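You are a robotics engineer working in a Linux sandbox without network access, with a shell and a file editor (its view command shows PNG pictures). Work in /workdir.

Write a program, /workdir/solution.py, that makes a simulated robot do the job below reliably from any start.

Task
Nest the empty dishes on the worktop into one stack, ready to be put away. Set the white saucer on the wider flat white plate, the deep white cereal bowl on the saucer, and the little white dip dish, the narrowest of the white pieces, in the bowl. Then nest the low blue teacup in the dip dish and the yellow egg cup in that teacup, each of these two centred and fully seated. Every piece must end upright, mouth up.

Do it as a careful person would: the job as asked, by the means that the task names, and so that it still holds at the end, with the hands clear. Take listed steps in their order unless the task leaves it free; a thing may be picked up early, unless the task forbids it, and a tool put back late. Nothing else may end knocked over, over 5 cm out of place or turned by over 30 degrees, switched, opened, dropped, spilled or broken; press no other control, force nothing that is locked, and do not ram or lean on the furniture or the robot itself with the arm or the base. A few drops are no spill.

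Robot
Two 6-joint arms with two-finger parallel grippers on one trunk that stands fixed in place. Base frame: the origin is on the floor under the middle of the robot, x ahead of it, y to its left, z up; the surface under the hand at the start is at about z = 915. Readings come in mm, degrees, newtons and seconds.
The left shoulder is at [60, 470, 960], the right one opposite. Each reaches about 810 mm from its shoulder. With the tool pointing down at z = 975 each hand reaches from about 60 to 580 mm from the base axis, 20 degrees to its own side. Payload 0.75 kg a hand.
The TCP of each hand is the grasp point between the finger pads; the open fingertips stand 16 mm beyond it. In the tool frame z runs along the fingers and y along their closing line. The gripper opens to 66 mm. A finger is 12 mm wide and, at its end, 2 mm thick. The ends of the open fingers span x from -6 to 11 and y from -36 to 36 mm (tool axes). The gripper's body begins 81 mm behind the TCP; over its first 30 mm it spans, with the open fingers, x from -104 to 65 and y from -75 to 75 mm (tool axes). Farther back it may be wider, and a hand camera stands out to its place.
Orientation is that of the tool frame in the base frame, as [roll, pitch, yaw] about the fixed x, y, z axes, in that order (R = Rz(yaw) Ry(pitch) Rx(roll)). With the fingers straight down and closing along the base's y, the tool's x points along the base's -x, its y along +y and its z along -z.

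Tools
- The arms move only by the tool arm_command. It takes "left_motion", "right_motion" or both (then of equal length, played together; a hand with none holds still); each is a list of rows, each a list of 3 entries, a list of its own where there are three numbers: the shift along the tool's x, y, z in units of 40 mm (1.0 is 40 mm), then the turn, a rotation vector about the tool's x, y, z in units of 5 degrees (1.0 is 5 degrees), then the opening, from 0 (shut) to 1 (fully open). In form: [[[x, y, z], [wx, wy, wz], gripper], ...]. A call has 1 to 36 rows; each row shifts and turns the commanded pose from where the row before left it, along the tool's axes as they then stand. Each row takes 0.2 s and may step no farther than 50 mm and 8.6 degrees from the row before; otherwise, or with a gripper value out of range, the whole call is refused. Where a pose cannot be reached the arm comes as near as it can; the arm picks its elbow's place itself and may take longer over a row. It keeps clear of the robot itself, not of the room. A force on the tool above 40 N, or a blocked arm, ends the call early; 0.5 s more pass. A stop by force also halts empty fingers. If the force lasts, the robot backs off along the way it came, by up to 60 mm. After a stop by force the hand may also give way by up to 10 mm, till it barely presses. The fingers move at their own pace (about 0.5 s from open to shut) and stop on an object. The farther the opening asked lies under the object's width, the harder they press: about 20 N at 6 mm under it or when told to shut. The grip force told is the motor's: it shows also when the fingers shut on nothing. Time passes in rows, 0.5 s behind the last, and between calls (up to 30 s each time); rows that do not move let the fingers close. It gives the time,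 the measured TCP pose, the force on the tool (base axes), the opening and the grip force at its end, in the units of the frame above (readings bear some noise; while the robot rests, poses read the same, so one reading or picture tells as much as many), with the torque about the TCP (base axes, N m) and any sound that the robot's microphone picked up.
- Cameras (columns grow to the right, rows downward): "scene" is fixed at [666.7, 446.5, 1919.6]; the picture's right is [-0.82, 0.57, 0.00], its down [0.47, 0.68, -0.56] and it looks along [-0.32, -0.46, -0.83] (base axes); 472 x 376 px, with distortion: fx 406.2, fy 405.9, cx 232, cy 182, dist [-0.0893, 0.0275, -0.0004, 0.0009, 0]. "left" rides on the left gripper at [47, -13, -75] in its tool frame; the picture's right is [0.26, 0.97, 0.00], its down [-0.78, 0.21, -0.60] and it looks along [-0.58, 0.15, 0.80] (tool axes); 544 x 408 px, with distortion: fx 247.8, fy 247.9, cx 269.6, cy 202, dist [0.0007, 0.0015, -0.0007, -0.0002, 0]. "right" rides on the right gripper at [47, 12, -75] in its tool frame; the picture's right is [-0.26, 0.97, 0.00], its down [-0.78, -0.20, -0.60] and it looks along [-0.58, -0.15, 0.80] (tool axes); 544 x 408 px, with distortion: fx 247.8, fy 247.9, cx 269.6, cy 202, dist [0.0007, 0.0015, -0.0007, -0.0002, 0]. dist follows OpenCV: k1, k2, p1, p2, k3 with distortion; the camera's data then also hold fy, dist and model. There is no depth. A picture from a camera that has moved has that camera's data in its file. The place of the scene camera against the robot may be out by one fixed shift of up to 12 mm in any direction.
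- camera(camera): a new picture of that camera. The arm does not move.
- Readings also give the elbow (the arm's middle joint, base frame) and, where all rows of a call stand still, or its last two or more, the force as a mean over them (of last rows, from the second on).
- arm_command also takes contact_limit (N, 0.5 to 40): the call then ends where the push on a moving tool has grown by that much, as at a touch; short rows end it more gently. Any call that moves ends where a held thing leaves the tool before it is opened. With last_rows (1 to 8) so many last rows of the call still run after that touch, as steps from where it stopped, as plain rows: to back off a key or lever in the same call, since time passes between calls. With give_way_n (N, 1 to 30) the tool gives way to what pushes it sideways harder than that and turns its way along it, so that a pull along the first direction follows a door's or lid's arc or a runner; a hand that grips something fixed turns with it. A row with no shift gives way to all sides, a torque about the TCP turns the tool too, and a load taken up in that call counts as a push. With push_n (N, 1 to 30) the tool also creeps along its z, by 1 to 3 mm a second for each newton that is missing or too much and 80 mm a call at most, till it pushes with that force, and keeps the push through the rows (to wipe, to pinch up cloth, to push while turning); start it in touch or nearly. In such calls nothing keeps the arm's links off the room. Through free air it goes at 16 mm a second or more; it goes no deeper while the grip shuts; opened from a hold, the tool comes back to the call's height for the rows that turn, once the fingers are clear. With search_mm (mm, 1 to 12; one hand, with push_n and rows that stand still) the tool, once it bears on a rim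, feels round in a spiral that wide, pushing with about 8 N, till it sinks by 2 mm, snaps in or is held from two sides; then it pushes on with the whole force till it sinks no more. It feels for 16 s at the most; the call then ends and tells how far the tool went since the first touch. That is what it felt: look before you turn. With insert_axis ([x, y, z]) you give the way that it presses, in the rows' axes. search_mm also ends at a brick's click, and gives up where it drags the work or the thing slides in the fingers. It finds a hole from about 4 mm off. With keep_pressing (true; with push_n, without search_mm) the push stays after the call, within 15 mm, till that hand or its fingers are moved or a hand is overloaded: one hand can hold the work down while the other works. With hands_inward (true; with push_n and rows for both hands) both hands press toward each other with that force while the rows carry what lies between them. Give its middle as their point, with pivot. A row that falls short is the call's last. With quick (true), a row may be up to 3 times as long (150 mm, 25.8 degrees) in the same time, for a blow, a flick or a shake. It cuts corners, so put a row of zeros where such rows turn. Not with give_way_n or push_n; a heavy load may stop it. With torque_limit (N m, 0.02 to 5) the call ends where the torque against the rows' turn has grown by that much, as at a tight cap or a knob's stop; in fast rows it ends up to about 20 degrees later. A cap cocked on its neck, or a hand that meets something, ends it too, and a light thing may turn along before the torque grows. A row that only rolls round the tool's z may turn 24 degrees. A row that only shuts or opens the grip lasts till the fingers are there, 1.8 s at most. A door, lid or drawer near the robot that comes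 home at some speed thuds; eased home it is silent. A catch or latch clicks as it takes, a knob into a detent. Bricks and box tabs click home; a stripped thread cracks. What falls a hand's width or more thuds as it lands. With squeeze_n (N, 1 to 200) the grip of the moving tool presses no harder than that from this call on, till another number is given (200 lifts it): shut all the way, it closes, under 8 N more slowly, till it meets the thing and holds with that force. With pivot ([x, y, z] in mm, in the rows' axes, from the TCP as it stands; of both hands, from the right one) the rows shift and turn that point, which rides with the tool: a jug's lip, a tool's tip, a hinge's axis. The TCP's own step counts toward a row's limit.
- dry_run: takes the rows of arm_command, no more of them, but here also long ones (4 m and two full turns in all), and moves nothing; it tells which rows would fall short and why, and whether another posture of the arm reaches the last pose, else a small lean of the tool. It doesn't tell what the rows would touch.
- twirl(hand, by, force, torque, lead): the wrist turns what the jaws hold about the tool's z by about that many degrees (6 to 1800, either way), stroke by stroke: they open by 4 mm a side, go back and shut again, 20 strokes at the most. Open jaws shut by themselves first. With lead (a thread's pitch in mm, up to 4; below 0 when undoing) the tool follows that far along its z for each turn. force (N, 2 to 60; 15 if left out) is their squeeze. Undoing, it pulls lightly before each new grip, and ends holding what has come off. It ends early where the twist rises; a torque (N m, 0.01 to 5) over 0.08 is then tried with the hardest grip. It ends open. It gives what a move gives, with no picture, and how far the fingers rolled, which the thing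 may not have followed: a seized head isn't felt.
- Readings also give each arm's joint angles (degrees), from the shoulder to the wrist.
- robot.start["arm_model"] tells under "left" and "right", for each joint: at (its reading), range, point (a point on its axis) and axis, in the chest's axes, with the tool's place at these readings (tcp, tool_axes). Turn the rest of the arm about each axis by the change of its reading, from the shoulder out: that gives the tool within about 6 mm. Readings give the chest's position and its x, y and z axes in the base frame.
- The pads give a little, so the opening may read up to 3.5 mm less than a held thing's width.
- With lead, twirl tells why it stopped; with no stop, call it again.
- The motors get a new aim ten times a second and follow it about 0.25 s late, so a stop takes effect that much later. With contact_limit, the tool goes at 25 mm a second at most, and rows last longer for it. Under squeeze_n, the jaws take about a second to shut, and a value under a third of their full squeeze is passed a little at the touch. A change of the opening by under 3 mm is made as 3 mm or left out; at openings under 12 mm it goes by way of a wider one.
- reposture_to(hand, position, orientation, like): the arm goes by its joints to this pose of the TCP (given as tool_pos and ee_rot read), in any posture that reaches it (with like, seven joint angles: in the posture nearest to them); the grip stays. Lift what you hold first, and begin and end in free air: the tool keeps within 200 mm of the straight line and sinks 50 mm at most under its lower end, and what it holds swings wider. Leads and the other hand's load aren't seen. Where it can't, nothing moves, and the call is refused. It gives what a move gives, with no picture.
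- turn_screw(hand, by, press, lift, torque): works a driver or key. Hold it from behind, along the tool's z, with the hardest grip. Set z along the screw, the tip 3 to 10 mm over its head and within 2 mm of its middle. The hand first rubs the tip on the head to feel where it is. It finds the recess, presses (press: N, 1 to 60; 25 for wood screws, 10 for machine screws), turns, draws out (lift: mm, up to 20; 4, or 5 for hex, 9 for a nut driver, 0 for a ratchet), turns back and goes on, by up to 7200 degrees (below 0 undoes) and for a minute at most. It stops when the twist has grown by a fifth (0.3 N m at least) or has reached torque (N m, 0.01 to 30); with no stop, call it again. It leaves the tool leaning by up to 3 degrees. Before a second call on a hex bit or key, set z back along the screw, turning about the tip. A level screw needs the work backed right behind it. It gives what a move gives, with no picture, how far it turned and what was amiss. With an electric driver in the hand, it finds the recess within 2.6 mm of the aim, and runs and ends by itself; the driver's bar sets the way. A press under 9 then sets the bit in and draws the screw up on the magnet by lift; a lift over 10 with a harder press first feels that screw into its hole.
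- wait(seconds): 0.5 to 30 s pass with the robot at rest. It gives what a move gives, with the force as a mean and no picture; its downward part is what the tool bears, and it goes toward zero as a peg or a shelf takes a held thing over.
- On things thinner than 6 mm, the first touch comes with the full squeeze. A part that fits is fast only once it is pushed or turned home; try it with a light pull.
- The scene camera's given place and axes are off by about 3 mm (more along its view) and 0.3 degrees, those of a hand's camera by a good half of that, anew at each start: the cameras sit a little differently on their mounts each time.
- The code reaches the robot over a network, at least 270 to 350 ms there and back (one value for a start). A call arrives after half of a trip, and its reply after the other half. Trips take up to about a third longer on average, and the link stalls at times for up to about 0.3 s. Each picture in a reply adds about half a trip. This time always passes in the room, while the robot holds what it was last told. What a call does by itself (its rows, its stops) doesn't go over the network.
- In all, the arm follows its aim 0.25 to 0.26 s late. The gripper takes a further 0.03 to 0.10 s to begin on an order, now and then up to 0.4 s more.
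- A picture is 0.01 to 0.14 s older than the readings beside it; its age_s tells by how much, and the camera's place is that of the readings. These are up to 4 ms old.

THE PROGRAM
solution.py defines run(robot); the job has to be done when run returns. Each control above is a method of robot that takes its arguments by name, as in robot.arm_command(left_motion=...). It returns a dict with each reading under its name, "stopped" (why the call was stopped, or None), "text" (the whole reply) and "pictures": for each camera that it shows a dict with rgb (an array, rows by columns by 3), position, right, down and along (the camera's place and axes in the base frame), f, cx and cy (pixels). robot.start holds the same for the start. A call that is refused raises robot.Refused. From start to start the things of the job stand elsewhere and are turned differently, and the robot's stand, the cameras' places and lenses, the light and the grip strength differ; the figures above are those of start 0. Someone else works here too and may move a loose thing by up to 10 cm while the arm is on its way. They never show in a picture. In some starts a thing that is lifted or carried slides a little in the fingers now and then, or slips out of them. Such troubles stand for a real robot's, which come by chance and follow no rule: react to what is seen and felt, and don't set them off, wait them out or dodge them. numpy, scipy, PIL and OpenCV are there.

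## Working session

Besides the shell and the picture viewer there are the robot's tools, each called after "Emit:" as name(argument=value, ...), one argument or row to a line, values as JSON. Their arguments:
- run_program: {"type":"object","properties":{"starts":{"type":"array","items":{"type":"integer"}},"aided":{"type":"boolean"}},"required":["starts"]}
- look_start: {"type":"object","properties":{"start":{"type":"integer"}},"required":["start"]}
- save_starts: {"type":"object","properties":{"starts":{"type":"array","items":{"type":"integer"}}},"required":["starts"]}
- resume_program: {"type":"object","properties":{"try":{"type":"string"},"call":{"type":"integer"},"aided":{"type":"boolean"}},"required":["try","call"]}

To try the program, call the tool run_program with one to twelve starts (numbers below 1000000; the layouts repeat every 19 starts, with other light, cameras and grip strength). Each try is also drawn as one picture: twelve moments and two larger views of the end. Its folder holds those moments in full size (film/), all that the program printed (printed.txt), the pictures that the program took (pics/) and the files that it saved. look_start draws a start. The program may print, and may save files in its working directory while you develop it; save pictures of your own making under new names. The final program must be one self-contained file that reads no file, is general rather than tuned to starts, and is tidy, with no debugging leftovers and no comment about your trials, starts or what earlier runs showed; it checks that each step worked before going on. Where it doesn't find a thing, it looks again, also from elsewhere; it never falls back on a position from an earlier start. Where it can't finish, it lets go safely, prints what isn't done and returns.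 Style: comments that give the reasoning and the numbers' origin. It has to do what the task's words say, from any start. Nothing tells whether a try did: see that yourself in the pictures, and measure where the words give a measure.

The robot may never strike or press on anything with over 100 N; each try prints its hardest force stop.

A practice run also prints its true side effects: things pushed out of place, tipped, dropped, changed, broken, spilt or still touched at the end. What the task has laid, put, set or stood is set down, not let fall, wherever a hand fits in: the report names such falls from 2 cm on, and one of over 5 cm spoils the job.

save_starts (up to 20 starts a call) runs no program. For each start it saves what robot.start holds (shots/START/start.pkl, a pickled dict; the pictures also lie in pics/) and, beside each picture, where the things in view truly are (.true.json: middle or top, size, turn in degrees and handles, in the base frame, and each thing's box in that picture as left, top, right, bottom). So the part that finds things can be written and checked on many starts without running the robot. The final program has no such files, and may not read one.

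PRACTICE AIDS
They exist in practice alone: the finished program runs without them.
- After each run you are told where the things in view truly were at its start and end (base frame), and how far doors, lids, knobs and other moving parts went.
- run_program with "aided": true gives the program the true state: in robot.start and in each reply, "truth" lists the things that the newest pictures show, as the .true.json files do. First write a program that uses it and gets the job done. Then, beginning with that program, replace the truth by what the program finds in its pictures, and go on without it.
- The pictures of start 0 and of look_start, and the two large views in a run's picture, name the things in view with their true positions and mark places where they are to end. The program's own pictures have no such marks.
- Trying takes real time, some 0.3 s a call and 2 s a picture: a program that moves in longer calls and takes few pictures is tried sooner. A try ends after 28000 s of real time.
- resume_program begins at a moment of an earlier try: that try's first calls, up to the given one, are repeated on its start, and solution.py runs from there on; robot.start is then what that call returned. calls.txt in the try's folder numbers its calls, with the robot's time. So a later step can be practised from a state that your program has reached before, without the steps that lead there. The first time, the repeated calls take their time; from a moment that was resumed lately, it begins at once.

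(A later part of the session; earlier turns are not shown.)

Emit:
run_program(
  starts=[148,150,158,159,160,161,162,163,164,165,166,167],
)

```text
start 148: the program ran to its end; ended at 729 s after 304 calls; force stops 0; side effects: none; picture: runs/038_start148/film.png
truly, at the start (base frame, mm): saucer middle [327.0, 396.0, 925.0], turned 73.0 degrees; side plate middle [365.0, 49.0, 925.0], turned -92.0 degrees; cereal bowl middle [358.0, -320.0, 949.0], turned -21.0 degrees; dip dish middle [556.0, -112.0, 930.0], turned -49.0 degrees; teacup middle [519.0, 296.0, 946.0], turned 62.0 degrees; egg cup middle [672.0, -54.0, 946.0], turned -119.0 degrees; blue dish cloth middle [566.0, -636.0, 919.0], its own corners [[584.0, -639.0, 917.0], [485.0, -705.0, 919.0], [631.0, -693.0, 916.0], [623.0, -548.0, 918.0]], 73% lying open; kettle switch middle [678.0, -344.0, 953.0], turned to 0.0 degrees (shut 0.0, open 14.0)
truly, at the end (base frame, mm): saucer middle [366.0, 48.0, 931.0], turned 52.0 degrees; side plate middle [365.0, 49.0, 925.0], turned -92.0 degrees; cereal bowl middle [366.0, 50.0, 961.0], turned -4.0 degrees; dip dish middle [367.0, 55.0, 950.0], turned -32.0 degrees; teacup middle [374.0, 60.0, 977.0], turned 33.0 degrees; egg cup middle [363.0, 52.0, 983.0], turned -130.0 degrees; blue dish cloth middle [566.0, -636.0, 919.0], its own corners [[584.0, -639.0, 917.0], [485.0, -705.0, 919.0], [631.0, -693.0, 916.0], [623.0, -548.0, 918.0]], 73% lying open
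truly, parts that move: kettle switch turns from 0 (shut) to 14 (open) degrees: 0 at the start, 0 to 0 on the way, 0 at the end; kettle lid turns from 0 (shut) to 82 (open) degrees: -0 at the start, -0 to -0 on the way, -0 at the end; spray bottle trigger turns from 0 (shut) to 20 (open) degrees: -0 at the start, -0 to -0 on the way, -0 at the end; second drawer slides from 0 (shut) to 575 (open) mm: 0 at the start, 0 to 0 on the way, 0 at the end; top drawer slides from 0 (shut) to 575 (open) mm: 0 at the start, 0 to 0 on the way, 0 at the end; left base cupboard door turns from 0 (shut) to 108 (open) degrees: 0 at the start, 0 to 0 on the way, 0 at the end
Setback: the saucer is not where it was
All six dishes are nested.

start 150: the program ran to its end; ended at 752 s after 304 calls; force stops 0; side effects: none; picture: runs/038_start150/film.png
truly, at the start (base frame, mm): saucer middle [345.0, 342.0, 925.0], turned 4.0 degrees; side plate middle [463.0, 114.0, 925.0], turned -88.0 degrees; cereal bowl middle [368.0, -183.0, 949.0], turned -118.0 degrees; dip dish middle [549.0, -81.0, 930.0], turned 148.0 degrees; teacup middle [535.0, 297.0, 946.0], turned 106.0 degrees; egg cup middle [670.0, -63.0, 946.0], turned 165.0 degrees; blue dish cloth middle [616.0, -536.0, 919.0], its own corners [[634.0, -539.0, 917.0], [535.0, -605.0, 919.0], [681.0, -593.0, 916.0], [673.0, -448.0, 918.0]], 73% lying open
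truly, at the end (base frame, mm): saucer middle [453.0, 110.0, 931.0], turned -27.0 degrees; side plate middle [455.0, 112.0, 925.0], turned -91.0 degrees; cereal bowl middle [454.0, 108.0, 961.0], turned -101.0 degrees; dip dish middle [452.0, 104.0, 950.0], turned 135.0 degrees; teacup middle [452.0, 113.0, 977.0], turned 96.0 degrees; egg cup middle [454.0, 100.0, 983.0], turned 171.0 degrees; blue dish cloth middle [616.0, -536.0, 919.0], its own corners [[634.0, -539.0, 917.0], [535.0, -605.0, 919.0], [681.0, -593.0, 916.0], [673.0, -448.0, 918.0]], 73% lying open
truly, parts that move: kettle switch turns from 0 (shut) to 14 (open) degrees: 0 at the start, 0 to 0 on the way, 0 at the end; kettle lid turns from 0 (shut) to 82 (open) degrees: -0 at the start, -0 to -0 on the way, -0 at the end; spray bottle trigger turns from 0 (shut) to 20 (open) degrees: -0 at the start, -0 to -0 on the way, -0 at the end; left base cupboard door turns from 0 (shut) to 108 (open) degrees: 0 at the start, 0 to 0 on the way, 0 at the end
Setback: the dip dish is not where it was
All six dishes are nested.

start 158: the program ran to its end; ended at 592 s after 252 calls; force stops 0; side effects: none; picture: runs/038_start158/film.png
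truly, at the start (base frame, mm): saucer middle [338.0, 231.0, 925.0], turned -4.0 degrees; side plate middle [407.0, -8.0, 925.0], turned 136.0 degrees; cereal bowl middle [377.0, -322.0, 949.0], turned 137.0 degrees; dip dish middle [541.0, -315.0, 930.0], turned 92.0 degrees; teacup middle [515.0, 276.0, 946.0], turned 0.0 degrees; egg cup middle [685.0, -81.0, 946.0], turned -153.0 degrees
truly, at the end (base frame, mm): saucer middle [406.0, -5.0, 931.0], turned 37.0 degrees; side plate middle [407.0, -8.0, 925.0], turned 136.0 degrees; cereal bowl middle [409.0, -6.0, 961.0], turned 146.0 degrees; dip dish middle [410.0, -5.0, 950.0], turned 152.0 degrees; teacup middle [417.0, -9.0, 976.0], turned -28.0 degrees; egg cup middle [406.0, -3.0, 982.0], turned -164.0 degrees
truly, parts that move: kettle lid turns from 0 (shut) to 82 (open) degrees: -0 at the start, -0 to -0 on the way, -0 at the end; kettle switch turns from 0 (shut) to 14 (open) degrees: 0 at the start, 0 to 0 on the way, 0 at the end; spray bottle trigger turns from 0 (shut) to 20 (open) degrees: -0 at the start, -0 to -0 on the way, -0 at the end; left base cupboard door turns from 0 (shut) to 108 (open) degrees: 0 at the start, 0 to 0 on the way, 0 at the end
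All six dishes are nested.

start 159: the program ran to its end; ended at 582 s after 260 calls; force stops 0; side effects: none; picture: runs/038_start159/film.png
truly, at the start (base frame, mm): saucer middle [489.0, 351.0, 925.0], turned 82.0 degrees; side plate middle [416.0, -102.0, 925.0], turned -92.0 degrees; cereal bowl middle [391.0, -316.0, 949.0], turned 74.0 degrees; dip dish middle [560.0, -372.0, 930.0], turned -13.0 degrees; teacup middle [566.0, 187.0, 946.0], turned -31.0 degrees; egg cup middle [687.0, -178.0, 946.0], turned -19.0 degrees; dish brush middle [580.0, 630.0, 935.0], turned 88.0 degrees
truly, at the end (base frame, mm): saucer middle [411.0, -85.0, 931.0], turned 33.0 degrees; side plate middle [411.0, -87.0, 925.0], turned -92.0 degrees; cereal bowl middle [412.0, -92.0, 961.0], turned 74.0 degrees; dip dish middle [417.0, -94.0, 950.0], turned -6.0 degrees; teacup middle [423.0, -101.0, 977.0], turned -63.0 degrees; egg cup middle [418.0, -90.0, 983.0], turned -32.0 degrees
truly, parts that move: kettle lid turns from 0 (shut) to 82 (open) degrees: -0 at the start, -0 to -0 on the way, -0 at the end; kettle switch turns from 0 (shut) to 14 (open) degrees: 0 at the start, 0 to 0 on the way, 0 at the end; spray bottle trigger turns from 0 (shut) to 20 (open) degrees: -0 at the start, -0 to -0 on the way, -0 at the end
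All six dishes are nested.

start 160: the program ran to its end; ended at 625 s after 264 calls; force stops 0; side effects: none; picture: runs/038_start160/film.png
truly, at the start (base frame, mm): saucer middle [381.0, 340.0, 925.0], turned -98.0 degrees; side plate middle [480.0, -80.0, 925.0], turned -90.0 degrees; cereal bowl middle [373.0, -407.0, 949.0], turned -83.0 degrees; dip dish middle [624.0, -369.0, 930.0], turned 88.0 degrees; teacup middle [585.0, 110.0, 946.0], turned -84.0 degrees; egg cup middle [541.0, -224.0, 946.0], turned -1.0 degrees; dish brush middle [580.0, 580.0, 935.0], turned 88.0 degrees
truly, at the end (base frame, mm): saucer middle [478.0, -65.0, 931.0], turned -105.0 degrees; side plate middle [476.0, -65.0, 925.0], turned -86.0 degrees; cereal bowl middle [479.0, -67.0, 961.0], turned -76.0 degrees; dip dish middle [476.0, -62.0, 950.0], turned 126.0 degrees; teacup middle [473.0, -70.0, 977.0], turned -119.0 degrees; egg cup middle [479.0, -59.0, 983.0], turned -2.0 degrees
truly, parts that move: top drawer slides from 0 (shut) to 575 (open) mm: 0 at the start, 0 to 0 on the way, 0 at the end; kettle switch turns from 0 (shut) to 14 (open) degrees: 0 at the start, 0 to 0 on the way, 0 at the end; kettle lid turns from 0 (shut) to 82 (open) degrees: -0 at the start, -0 to -0 on the way, -0 at the end; second drawer slides from 0 (shut) to 575 (open) mm: 0 at the start, 0 to 0 on the way, 0 at the end; spray bottle trigger turns from 0 (shut) to 20 (open) degrees: -0 at the start, -0 to -0 on the way, -0 at the end
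All six dishes are nested.

start 161: the program ran to its end; ended at 645 s after 282 calls; force stops 0; side effects: none; picture: runs/038_start161/film.png
truly, at the start (base frame, mm): saucer middle [326.0, 157.0, 925.0], turned -6.0 degrees; side plate middle [480.0, -180.0, 925.0], turned -90.0 degrees; cereal bowl middle [400.0, -392.0, 949.0], turned 15.0 degrees; dip dish middle [604.0, -377.0, 930.0], turned -13.0 degrees; teacup middle [560.0, 16.0, 946.0], turned 142.0 degrees; egg cup middle [771.0, -242.0, 946.0], turned 21.0 degrees; dish brush middle [580.0, 480.0, 935.0], turned 88.0 degrees
truly, at the end (base frame, mm): saucer middle [472.0, -180.0, 931.0], turned -37.0 degrees; side plate middle [472.0, -182.0, 925.0], turned -90.0 degrees; cereal bowl middle [474.0, -179.0, 961.0], turned 19.0 degrees; dip dish middle [475.0, -184.0, 950.0], turned -18.0 degrees; teacup middle [467.0, -182.0, 976.0], turned 162.0 degrees; egg cup middle [479.0, -186.0, 982.0], turned -24.0 degrees; dish brush middle [580.0, 480.0, 935.0], turned 88.0 degrees
truly, parts that move: kettle lid turns from 0 (shut) to 82 (open) degrees: -0 at the start, -0 to -0 on the way, -0 at the end; kettle switch turns from 0 (shut) to 14 (open) degrees: 0 at the start, 0 to 0 on the way, 0 at the end; spray bottle trigger turns from 0 (shut) to 20 (open) degrees: -0 at the start, -0 to -0 on the way, -0 at the end; top drawer slides from 0 (shut) to 575 (open) mm: 0 at the start, 0 to 0 on the way, 0 at the end
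All six dishes are nested.

start 162: the program ran to its end; ended at 543 s after 246 calls; force stops 0; side effects: none; picture: runs/038_start162/film.png
truly, at the start (base frame, mm): saucer middle [297.0, 235.0, 925.0], turned 43.0 degrees; side plate middle [358.0, -91.0, 925.0], turned 73.0 degrees; cereal bowl middle [339.0, -372.0, 949.0], turned 79.0 degrees; dip dish middle [524.0, -287.0, 930.0], turned 139.0 degrees; teacup middle [472.0, 153.0, 946.0], turned -99.0 degrees; egg cup middle [652.0, -301.0, 946.0], turned 163.0 degrees; dish brush middle [530.0, 530.0, 935.0], turned 88.0 degrees
truly, at the end (base frame, mm): saucer middle [362.0, -85.0, 931.0], turned 34.0 degrees; side plate middle [360.0, -86.0, 925.0], turned 76.0 degrees; cereal bowl middle [364.0, -85.0, 961.0], turned 82.0 degrees; dip dish middle [363.0, -85.0, 950.0], turned 139.0 degrees; teacup middle [357.0, -91.0, 977.0], turned -135.0 degrees; egg cup middle [366.0, -81.0, 983.0], turned -177.0 degrees; dish brush middle [530.0, 530.0, 935.0], turned 88.0 degrees
truly, parts that move: kettle switch turns from 0 (shut) to 14 (open) degrees: 0 at the start, 0 to 0 on the way, 0 at the end; kettle lid turns from 0 (shut) to 82 (open) degrees: -0 at the start, -0 to -0 on the way, -0 at the end; top drawer slides from 0 (shut) to 575 (open) mm: 0 at the start, 0 to 0 on the way, 0 at the end; second drawer slides from 0 (shut) to 575 (open) mm: 0 at the start, 0 to 0 on the way, 0 at the end; left base cupboard door turns from 0 (shut) to 108 (open) degrees: 0 at the start, 0 to 0 on the way, 0 at the end; spray bottle trigger turns from 0 (shut) to 20 (open) degrees: -0 at the start, -0 to -0 on the way, -0 at the end
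Setback: the bowl is not where it was
All six dishes are nested.

start 163: the program ran to its end; ended at 590 s after 241 calls; force stops 0; side effects: none; picture: runs/038_start163/film.png
truly, at the start (base frame, mm): saucer middle [321.0, 223.0, 925.0], turned 4.0 degrees; side plate middle [420.0, -58.0, 925.0], turned -1.0 degrees; cereal bowl middle [324.0, -408.0, 949.0], turned -158.0 degrees; dip dish middle [576.0, -309.0, 930.0], turned 103.0 degrees; teacup middle [494.0, 276.0, 946.0], turned -158.0 degrees; egg cup middle [614.0, -157.0, 946.0], turned 26.0 degrees; dish brush middle [530.0, 630.0, 935.0], turned 88.0 degrees
truly, at the end (base frame, mm): saucer middle [422.0, -59.0, 931.0], turned 4.0 degrees; side plate middle [420.0, -58.0, 925.0], turned -1.0 degrees; cereal bowl middle [422.0, -59.0, 961.0], turned -140.0 degrees; dip dish middle [421.0, -53.0, 950.0], turned 150.0 degrees; teacup middle [417.0, -47.0, 976.0], turned 124.0 degrees; egg cup middle [423.0, -58.0, 982.0], turned 48.0 degrees; dish brush middle [530.0, 630.0, 935.0], turned 88.0 degrees
truly, parts that move: kettle switch turns from 0 (shut) to 14 (open) degrees: 0 at the start, 0 to 0 on the way, 0 at the end; kettle lid turns from 0 (shut) to 82 (open) degrees: -0 at the start, -0 to -0 on the way, -0 at the end; caddy extension slides from 100 (shut) to 0 (open) mm: 0 at the start, 0 to 0 on the way, 0 at the end; spray bottle trigger turns from 0 (shut) to 20 (open) degrees: -0 at the start, -0 to -0 on the way, -0 at the end
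All six dishes are nested.

start 164: the program ran to its end; ended at 669 s after 296 calls; force stops 0; side effects: none; picture: runs/038_start164/film.png
truly, at the start (base frame, mm): saucer middle [530.0, 224.0, 925.0], turned 39.0 degrees; side plate middle [530.0, -130.0, 925.0], turned -90.0 degrees; cereal bowl middle [401.0, -328.0, 949.0], turned 95.0 degrees; dip dish middle [654.0, -334.0, 930.0], turned -174.0 degrees; teacup middle [604.0, 45.0, 946.0], turned -16.0 degrees; egg cup middle [730.0, -209.0, 946.0], turned -62.0 degrees; dish brush middle [630.0, 530.0, 935.0], turned 88.0 degrees
truly, at the end (base frame, mm): saucer middle [523.0, -123.0, 931.0], turned -10.0 degrees; side plate middle [523.0, -124.0, 925.0], turned -91.0 degrees; cereal bowl middle [523.0, -126.0, 961.0], turned 98.0 degrees; dip dish middle [527.0, -124.0, 950.0], turned -146.0 degrees; teacup middle [535.0, -122.0, 976.0], turned 8.0 degrees; egg cup middle [522.0, -124.0, 982.0], turned -45.0 degrees
truly, parts that move: kettle switch turns from 0 (shut) to 14 (open) degrees: 0 at the start, 0 to 0 on the way, 0 at the end; spray bottle trigger turns from 0 (shut) to 20 (open) degrees: -0 at the start, -0 to -0 on the way, -0 at the end; kettle lid turns from 0 (shut) to 82 (open) degrees: -0 at the start, -0 to -0 on the way, -0 at the end
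Setback: stopped in row 15 (left hand): the held thing left the tool; the commanded pose is now the measured one
All six dishes are nested.

start 165: the program ran to its end; ended at 587 s after 266 calls; force stops 0; side effects: none; picture: runs/038_start165/film.png
truly, at the start (base frame, mm): saucer middle [273.0, 283.0, 925.0], turned -94.0 degrees; side plate middle [352.0, 55.0, 925.0], turned -2.0 degrees; cereal bowl middle [346.0, -208.0, 949.0], turned -76.0 degrees; dip dish middle [547.0, -148.0, 930.0], turned 48.0 degrees; teacup middle [497.0, 262.0, 946.0], turned 172.0 degrees; egg cup middle [537.0, 47.0, 946.0], turned 107.0 degrees; blue dish cloth middle [566.0, -586.0, 919.0], its own corners [[584.0, -589.0, 917.0], [485.0, -655.0, 919.0], [631.0, -643.0, 916.0], [623.0, -498.0, 918.0]], 73% lying open
truly, at the end (base frame, mm): saucer middle [356.0, 58.0, 931.0], turned -103.0 degrees; side plate middle [354.0, 59.0, 925.0], turned 1.0 degrees; cereal bowl middle [358.0, 59.0, 961.0], turned -52.0 degrees; dip dish middle [356.0, 64.0, 950.0], turned 83.0 degrees; teacup middle [349.0, 66.0, 976.0], turned 164.0 degrees; egg cup middle [361.0, 62.0, 983.0], turned 98.0 degrees; blue dish cloth middle [566.0, -586.0, 919.0], its own corners [[584.0, -589.0, 917.0], [485.0, -655.0, 919.0], [631.0, -643.0, 916.0], [623.0, -498.0, 918.0]], 73% lying open
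truly, parts that move: kettle switch turns from 0 (shut) to 14 (open) degrees: 0 at the start, 0 to 0 on the way, 0 at the end; kettle lid turns from 0 (shut) to 82 (open) degrees: -0 at the start, -0 to -0 on the way, -0 at the end; spray bottle trigger turns from 0 (shut) to 20 (open) degrees: -0 at the start, -0 to -0 on the way, -0 at the end; top drawer slides from 0 (shut) to 575 (open) mm: 0 at the start, 0 to 0 on the way, 0 at the end; left base cupboard door turns from 0 (shut) to 108 (open) degrees: 0 at the start, 0 to 0 on the way, 0 at the end
Setback: the saucer is not where it was
Setback: stopped in row 17 (right hand): the held thing left the tool; the commanded pose is now the measured one
All six dishes are nested.

start 166: the program ran to its end; ended at 625 s after 275 calls; force stops 0; side effects: none; picture: runs/038_start166/film.png
truly, at the start (base frame, mm): saucer middle [358.0, 306.0, 925.0], turned -107.0 degrees; side plate middle [379.0, -50.0, 925.0], turned -8.0 degrees; cereal bowl middle [365.0, -399.0, 949.0], turned 88.0 degrees; dip dish middle [546.0, -321.0, 930.0], turned 106.0 degrees; teacup middle [539.0, 185.0, 946.0], turned 44.0 degrees; egg cup middle [685.0, -157.0, 946.0], turned -179.0 degrees
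truly, at the end (base frame, mm): saucer middle [383.0, -50.0, 931.0], turned -78.0 degrees; side plate middle [380.0, -51.0, 925.0], turned -9.0 degrees; cereal bowl middle [390.0, -50.0, 961.0], turned 120.0 degrees; dip dish middle [394.0, -53.0, 950.0], turned 134.0 degrees; teacup middle [403.0, -54.0, 977.0], turned 1.0 degrees; egg cup middle [391.0, -54.0, 983.0], turned 170.0 degrees; dish brush middle [580.0, 580.0, 935.0], turned 88.0 degrees
truly, parts that move: kettle switch turns from 0 (shut) to 14 (open) degrees: 0 at the start, 0 to 0 on the way, 0 at the end; kettle lid turns from 0 (shut) to 82 (open) degrees: -0 at the start, -0 to -0 on the way, -0 at the end; spray bottle trigger turns from 0 (shut) to 20 (open) degrees: -0 at the start, -0 to -0 on the way, -0 at the end; top drawer slides from 0 (shut) to 575 (open) mm: 0 at the start, 0 to 0 on the way, 0 at the end; second drawer slides from 0 (shut) to 575 (open) mm: 0 at the start, 0 to 0 on the way, 0 at the end; left base cupboard door turns from 0 (shut) to 108 (open) degrees: 0 at the start, 0 to 0 on the way, 0 at the end
Setback: the saucer is not where it was
All six dishes are nested.

start 167: the program ran to its end; ended at 637 s after 266 calls; force stops 0; side effects: none; picture: runs/038_start167/film.png
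truly, at the start (base frame, mm): saucer middle [327.0, 396.0, 925.0], turned 73.0 degrees; side plate middle [365.0, 49.0, 925.0], turned -92.0 degrees; cereal bowl middle [358.0, -320.0, 949.0], turned -21.0 degrees; dip dish middle [556.0, -112.0, 930.0], turned -49.0 degrees; teacup middle [519.0, 296.0, 946.0], turned 62.0 degrees; egg cup middle [672.0, -54.0, 946.0], turned -119.0 degrees; blue dish cloth middle [566.0, -636.0, 919.0], its own corners [[584.0, -639.0, 917.0], [485.0, -705.0, 919.0], [631.0, -693.0, 916.0], [623.0, -548.0, 918.0]], 73% lying open; kettle switch middle [678.0, -344.0, 953.0], turned to 0.0 degrees (shut 0.0, open 14.0)
truly, at the end (base frame, mm): saucer middle [368.0, 48.0, 931.0], turned 52.0 degrees; side plate middle [365.0, 49.0, 925.0], turned -92.0 degrees; cereal bowl middle [371.0, 50.0, 961.0], turned 10.0 degrees; dip dish middle [371.0, 55.0, 950.0], turned -32.0 degrees; teacup middle [376.0, 62.0, 977.0], turned 56.0 degrees; egg cup middle [369.0, 51.0, 983.0], turned -132.0 degrees; blue dish cloth middle [566.0, -636.0, 919.0], its own corners [[584.0, -639.0, 917.0], [485.0, -705.0, 919.0], [631.0, -693.0, 916.0], [623.0, -548.0, 918.0]], 73% lying open; dish brush middle [530.0, 680.0, 935.0], turned 88.0 degrees
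truly, parts that move: kettle switch turns from 0 (shut) to 14 (open) degrees: 0 at the start, 0 to 0 on the way, 0 at the end; kettle lid turns from 0 (shut) to 82 (open) degrees: -0 at the start, -0 to -0 on the way, -0 at the end; spray bottle trigger turns from 0 (shut) to 20 (open) degrees: -0 at the start, -0 to -0 on the way, -0 at the end; top drawer slides from 0 (shut) to 575 (open) mm: 0 at the start, 0 to 0 on the way, 0 at the end; second drawer slides from 0 (shut) to 575 (open) mm: 0 at the start, 0 to 0 on the way, 0 at the end; left base cupboard door turns from 0 (shut) to 108 (open) degrees: 0 at the start, 0 to 0 on the way, 0 at the end
All six dishes are nested.
```

```bash
cd /workdir/dev; cat ends.py; python3 ends.py <<'EOF'
148 366 48 931 365 49 925 366 50 961 367 55 950 374 60 977 33 363 52 983
150 453 110 931 455 112 925 454 108 961 452 104 950 452 113 977 96 454 100 983
158 406 -5 931 407 -8 925 409 -6 961 410 -5 950 417 -9 976 -28 406 -3 982
159 411 -85 931 411 -87 925 412 -92 961 417 -94 950 423 -101 977 -63 418 -90 983
160 478 -65 931 476 -65 925 479 -67 961 476 -62 950 473 -70 977 -119 479 -59 983
161 472 -180 931 472 -182 925 474 -179 961 475 -184 950 467 -182 976 162 479 -186 982
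162 362 -85 931 360 -86 925 364 -85 961 363 -85 950 357 -91 977 -135 366 -81 983
163 422 -59 931 420 -58 925 422 -59 961 421 -53 950 417 -47 976 124 423 -58 982
164 523 -123 931 523 -124 925 523 -126 961 527 -124 950 535 -122 976 8 522 -124 982
165 356 58 931 354 59 925 358 59 961 356 64 950 349 66 976 164 361 62 983
166 383 -50 931 380 -51 925 390 -50 961 394 -53 950 403 -54 977 1 391 -54 983
167 368 48 931 365 49 925 371 50 961 371 55 950 376 62 977 56 369 51 983
EOF
wc -l stress1.txt; grep NONE stress1.txt; echo; grep -E "\|[lr](1[0-9]|[2-9][0-9])|\([lr]([2-9][0-9])" stress1.txt
```

```text
"""ends.py: rows 'start  saucer plate bowl dip teacup(x y z yaw) egg' on stdin"""
import sys,numpy as np
for line in sys.stdin:
    v=np.array(line.split(),float)
    if not len(v): continue
    s,sa,pl,bo,di,te,yaw,eg=v[0],v[1:4],v[4:7],v[7:10],v[10:13],v[13:16].copy(),v[16],v[17:20]
    te[:2]-=13*np.array([np.cos(np.radians(yaw)),np.sin(np.radians(yaw))])
    d=lambda a,b:f'{np.hypot(*(a-b)[:2]):4.1f}/{(a-b)[2]:3.0f}'
    print(int(s),'sau',d(sa,pl),'bowl',d(bo,sa),'dip',d(di,bo),'cup',d(te,di),'egg',d(eg,te),'egg-dip',d(eg,di))
148 sau  1.4/  6 bowl  2.0/ 30 dip  5.1/-11 cup  4.4/ 27 egg  0.9/  6 egg-dip  5.0/ 33
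150 sau  2.8/  6 bowl  2.2/ 30 dip  4.5/-11 cup  4.2/ 27 egg  0.6/  6 egg-dip  4.5/ 33
158 sau  3.2/  6 bowl  3.2/ 30 dip  1.4/-11 cup  4.9/ 26 egg  0.5/  6 egg-dip  4.5/ 32
159 sau  2.0/  6 bowl  7.1/ 30 dip  5.4/-11 cup  4.6/ 27 egg  1.1/  6 egg-dip  4.1/ 33
160 sau  2.0/  6 bowl  2.2/ 30 dip  5.8/-11 cup  4.7/ 27 egg  0.5/  6 egg-dip  4.2/ 33
161 sau  2.0/  6 bowl  2.2/ 30 dip  5.1/-11 cup  4.8/ 26 egg  0.4/  6 egg-dip  4.5/ 32
162 sau  2.2/  6 bowl  2.0/ 30 dip  1.0/-11 cup  4.5/ 27 egg  0.8/  6 egg-dip  5.0/ 33
163 sau  2.2/  6 bowl  0.0/ 30 dip  6.1/-11 cup  5.8/ 26 egg  1.3/  6 egg-dip  5.4/ 32
164 sau  1.0/  6 bowl  3.0/ 30 dip  4.5/-11 cup  4.9/ 26 egg  0.2/  6 egg-dip  5.0/ 32
165 sau  2.2/  6 bowl  2.2/ 30 dip  5.4/-11 cup  5.7/ 26 egg  0.6/  7 egg-dip  5.4/ 33
166 sau  3.2/  6 bowl  7.0/ 30 dip  5.0/-11 cup  4.2/ 27 egg  1.0/  6 egg-dip  3.2/ 33
167 sau  3.2/  6 bowl  3.6/ 30 dip  5.0/-11 cup  4.4/ 27 egg  0.3/  6 egg-dip  4.5/ 33
79 stress1.txt
226 moved egg cup to [704.   3.] plate [463. 114.] |l2 |r4 (r11) |l1 |l1 NONE egg cup {'egg cup': [704.0, 3.0]} 22s
```

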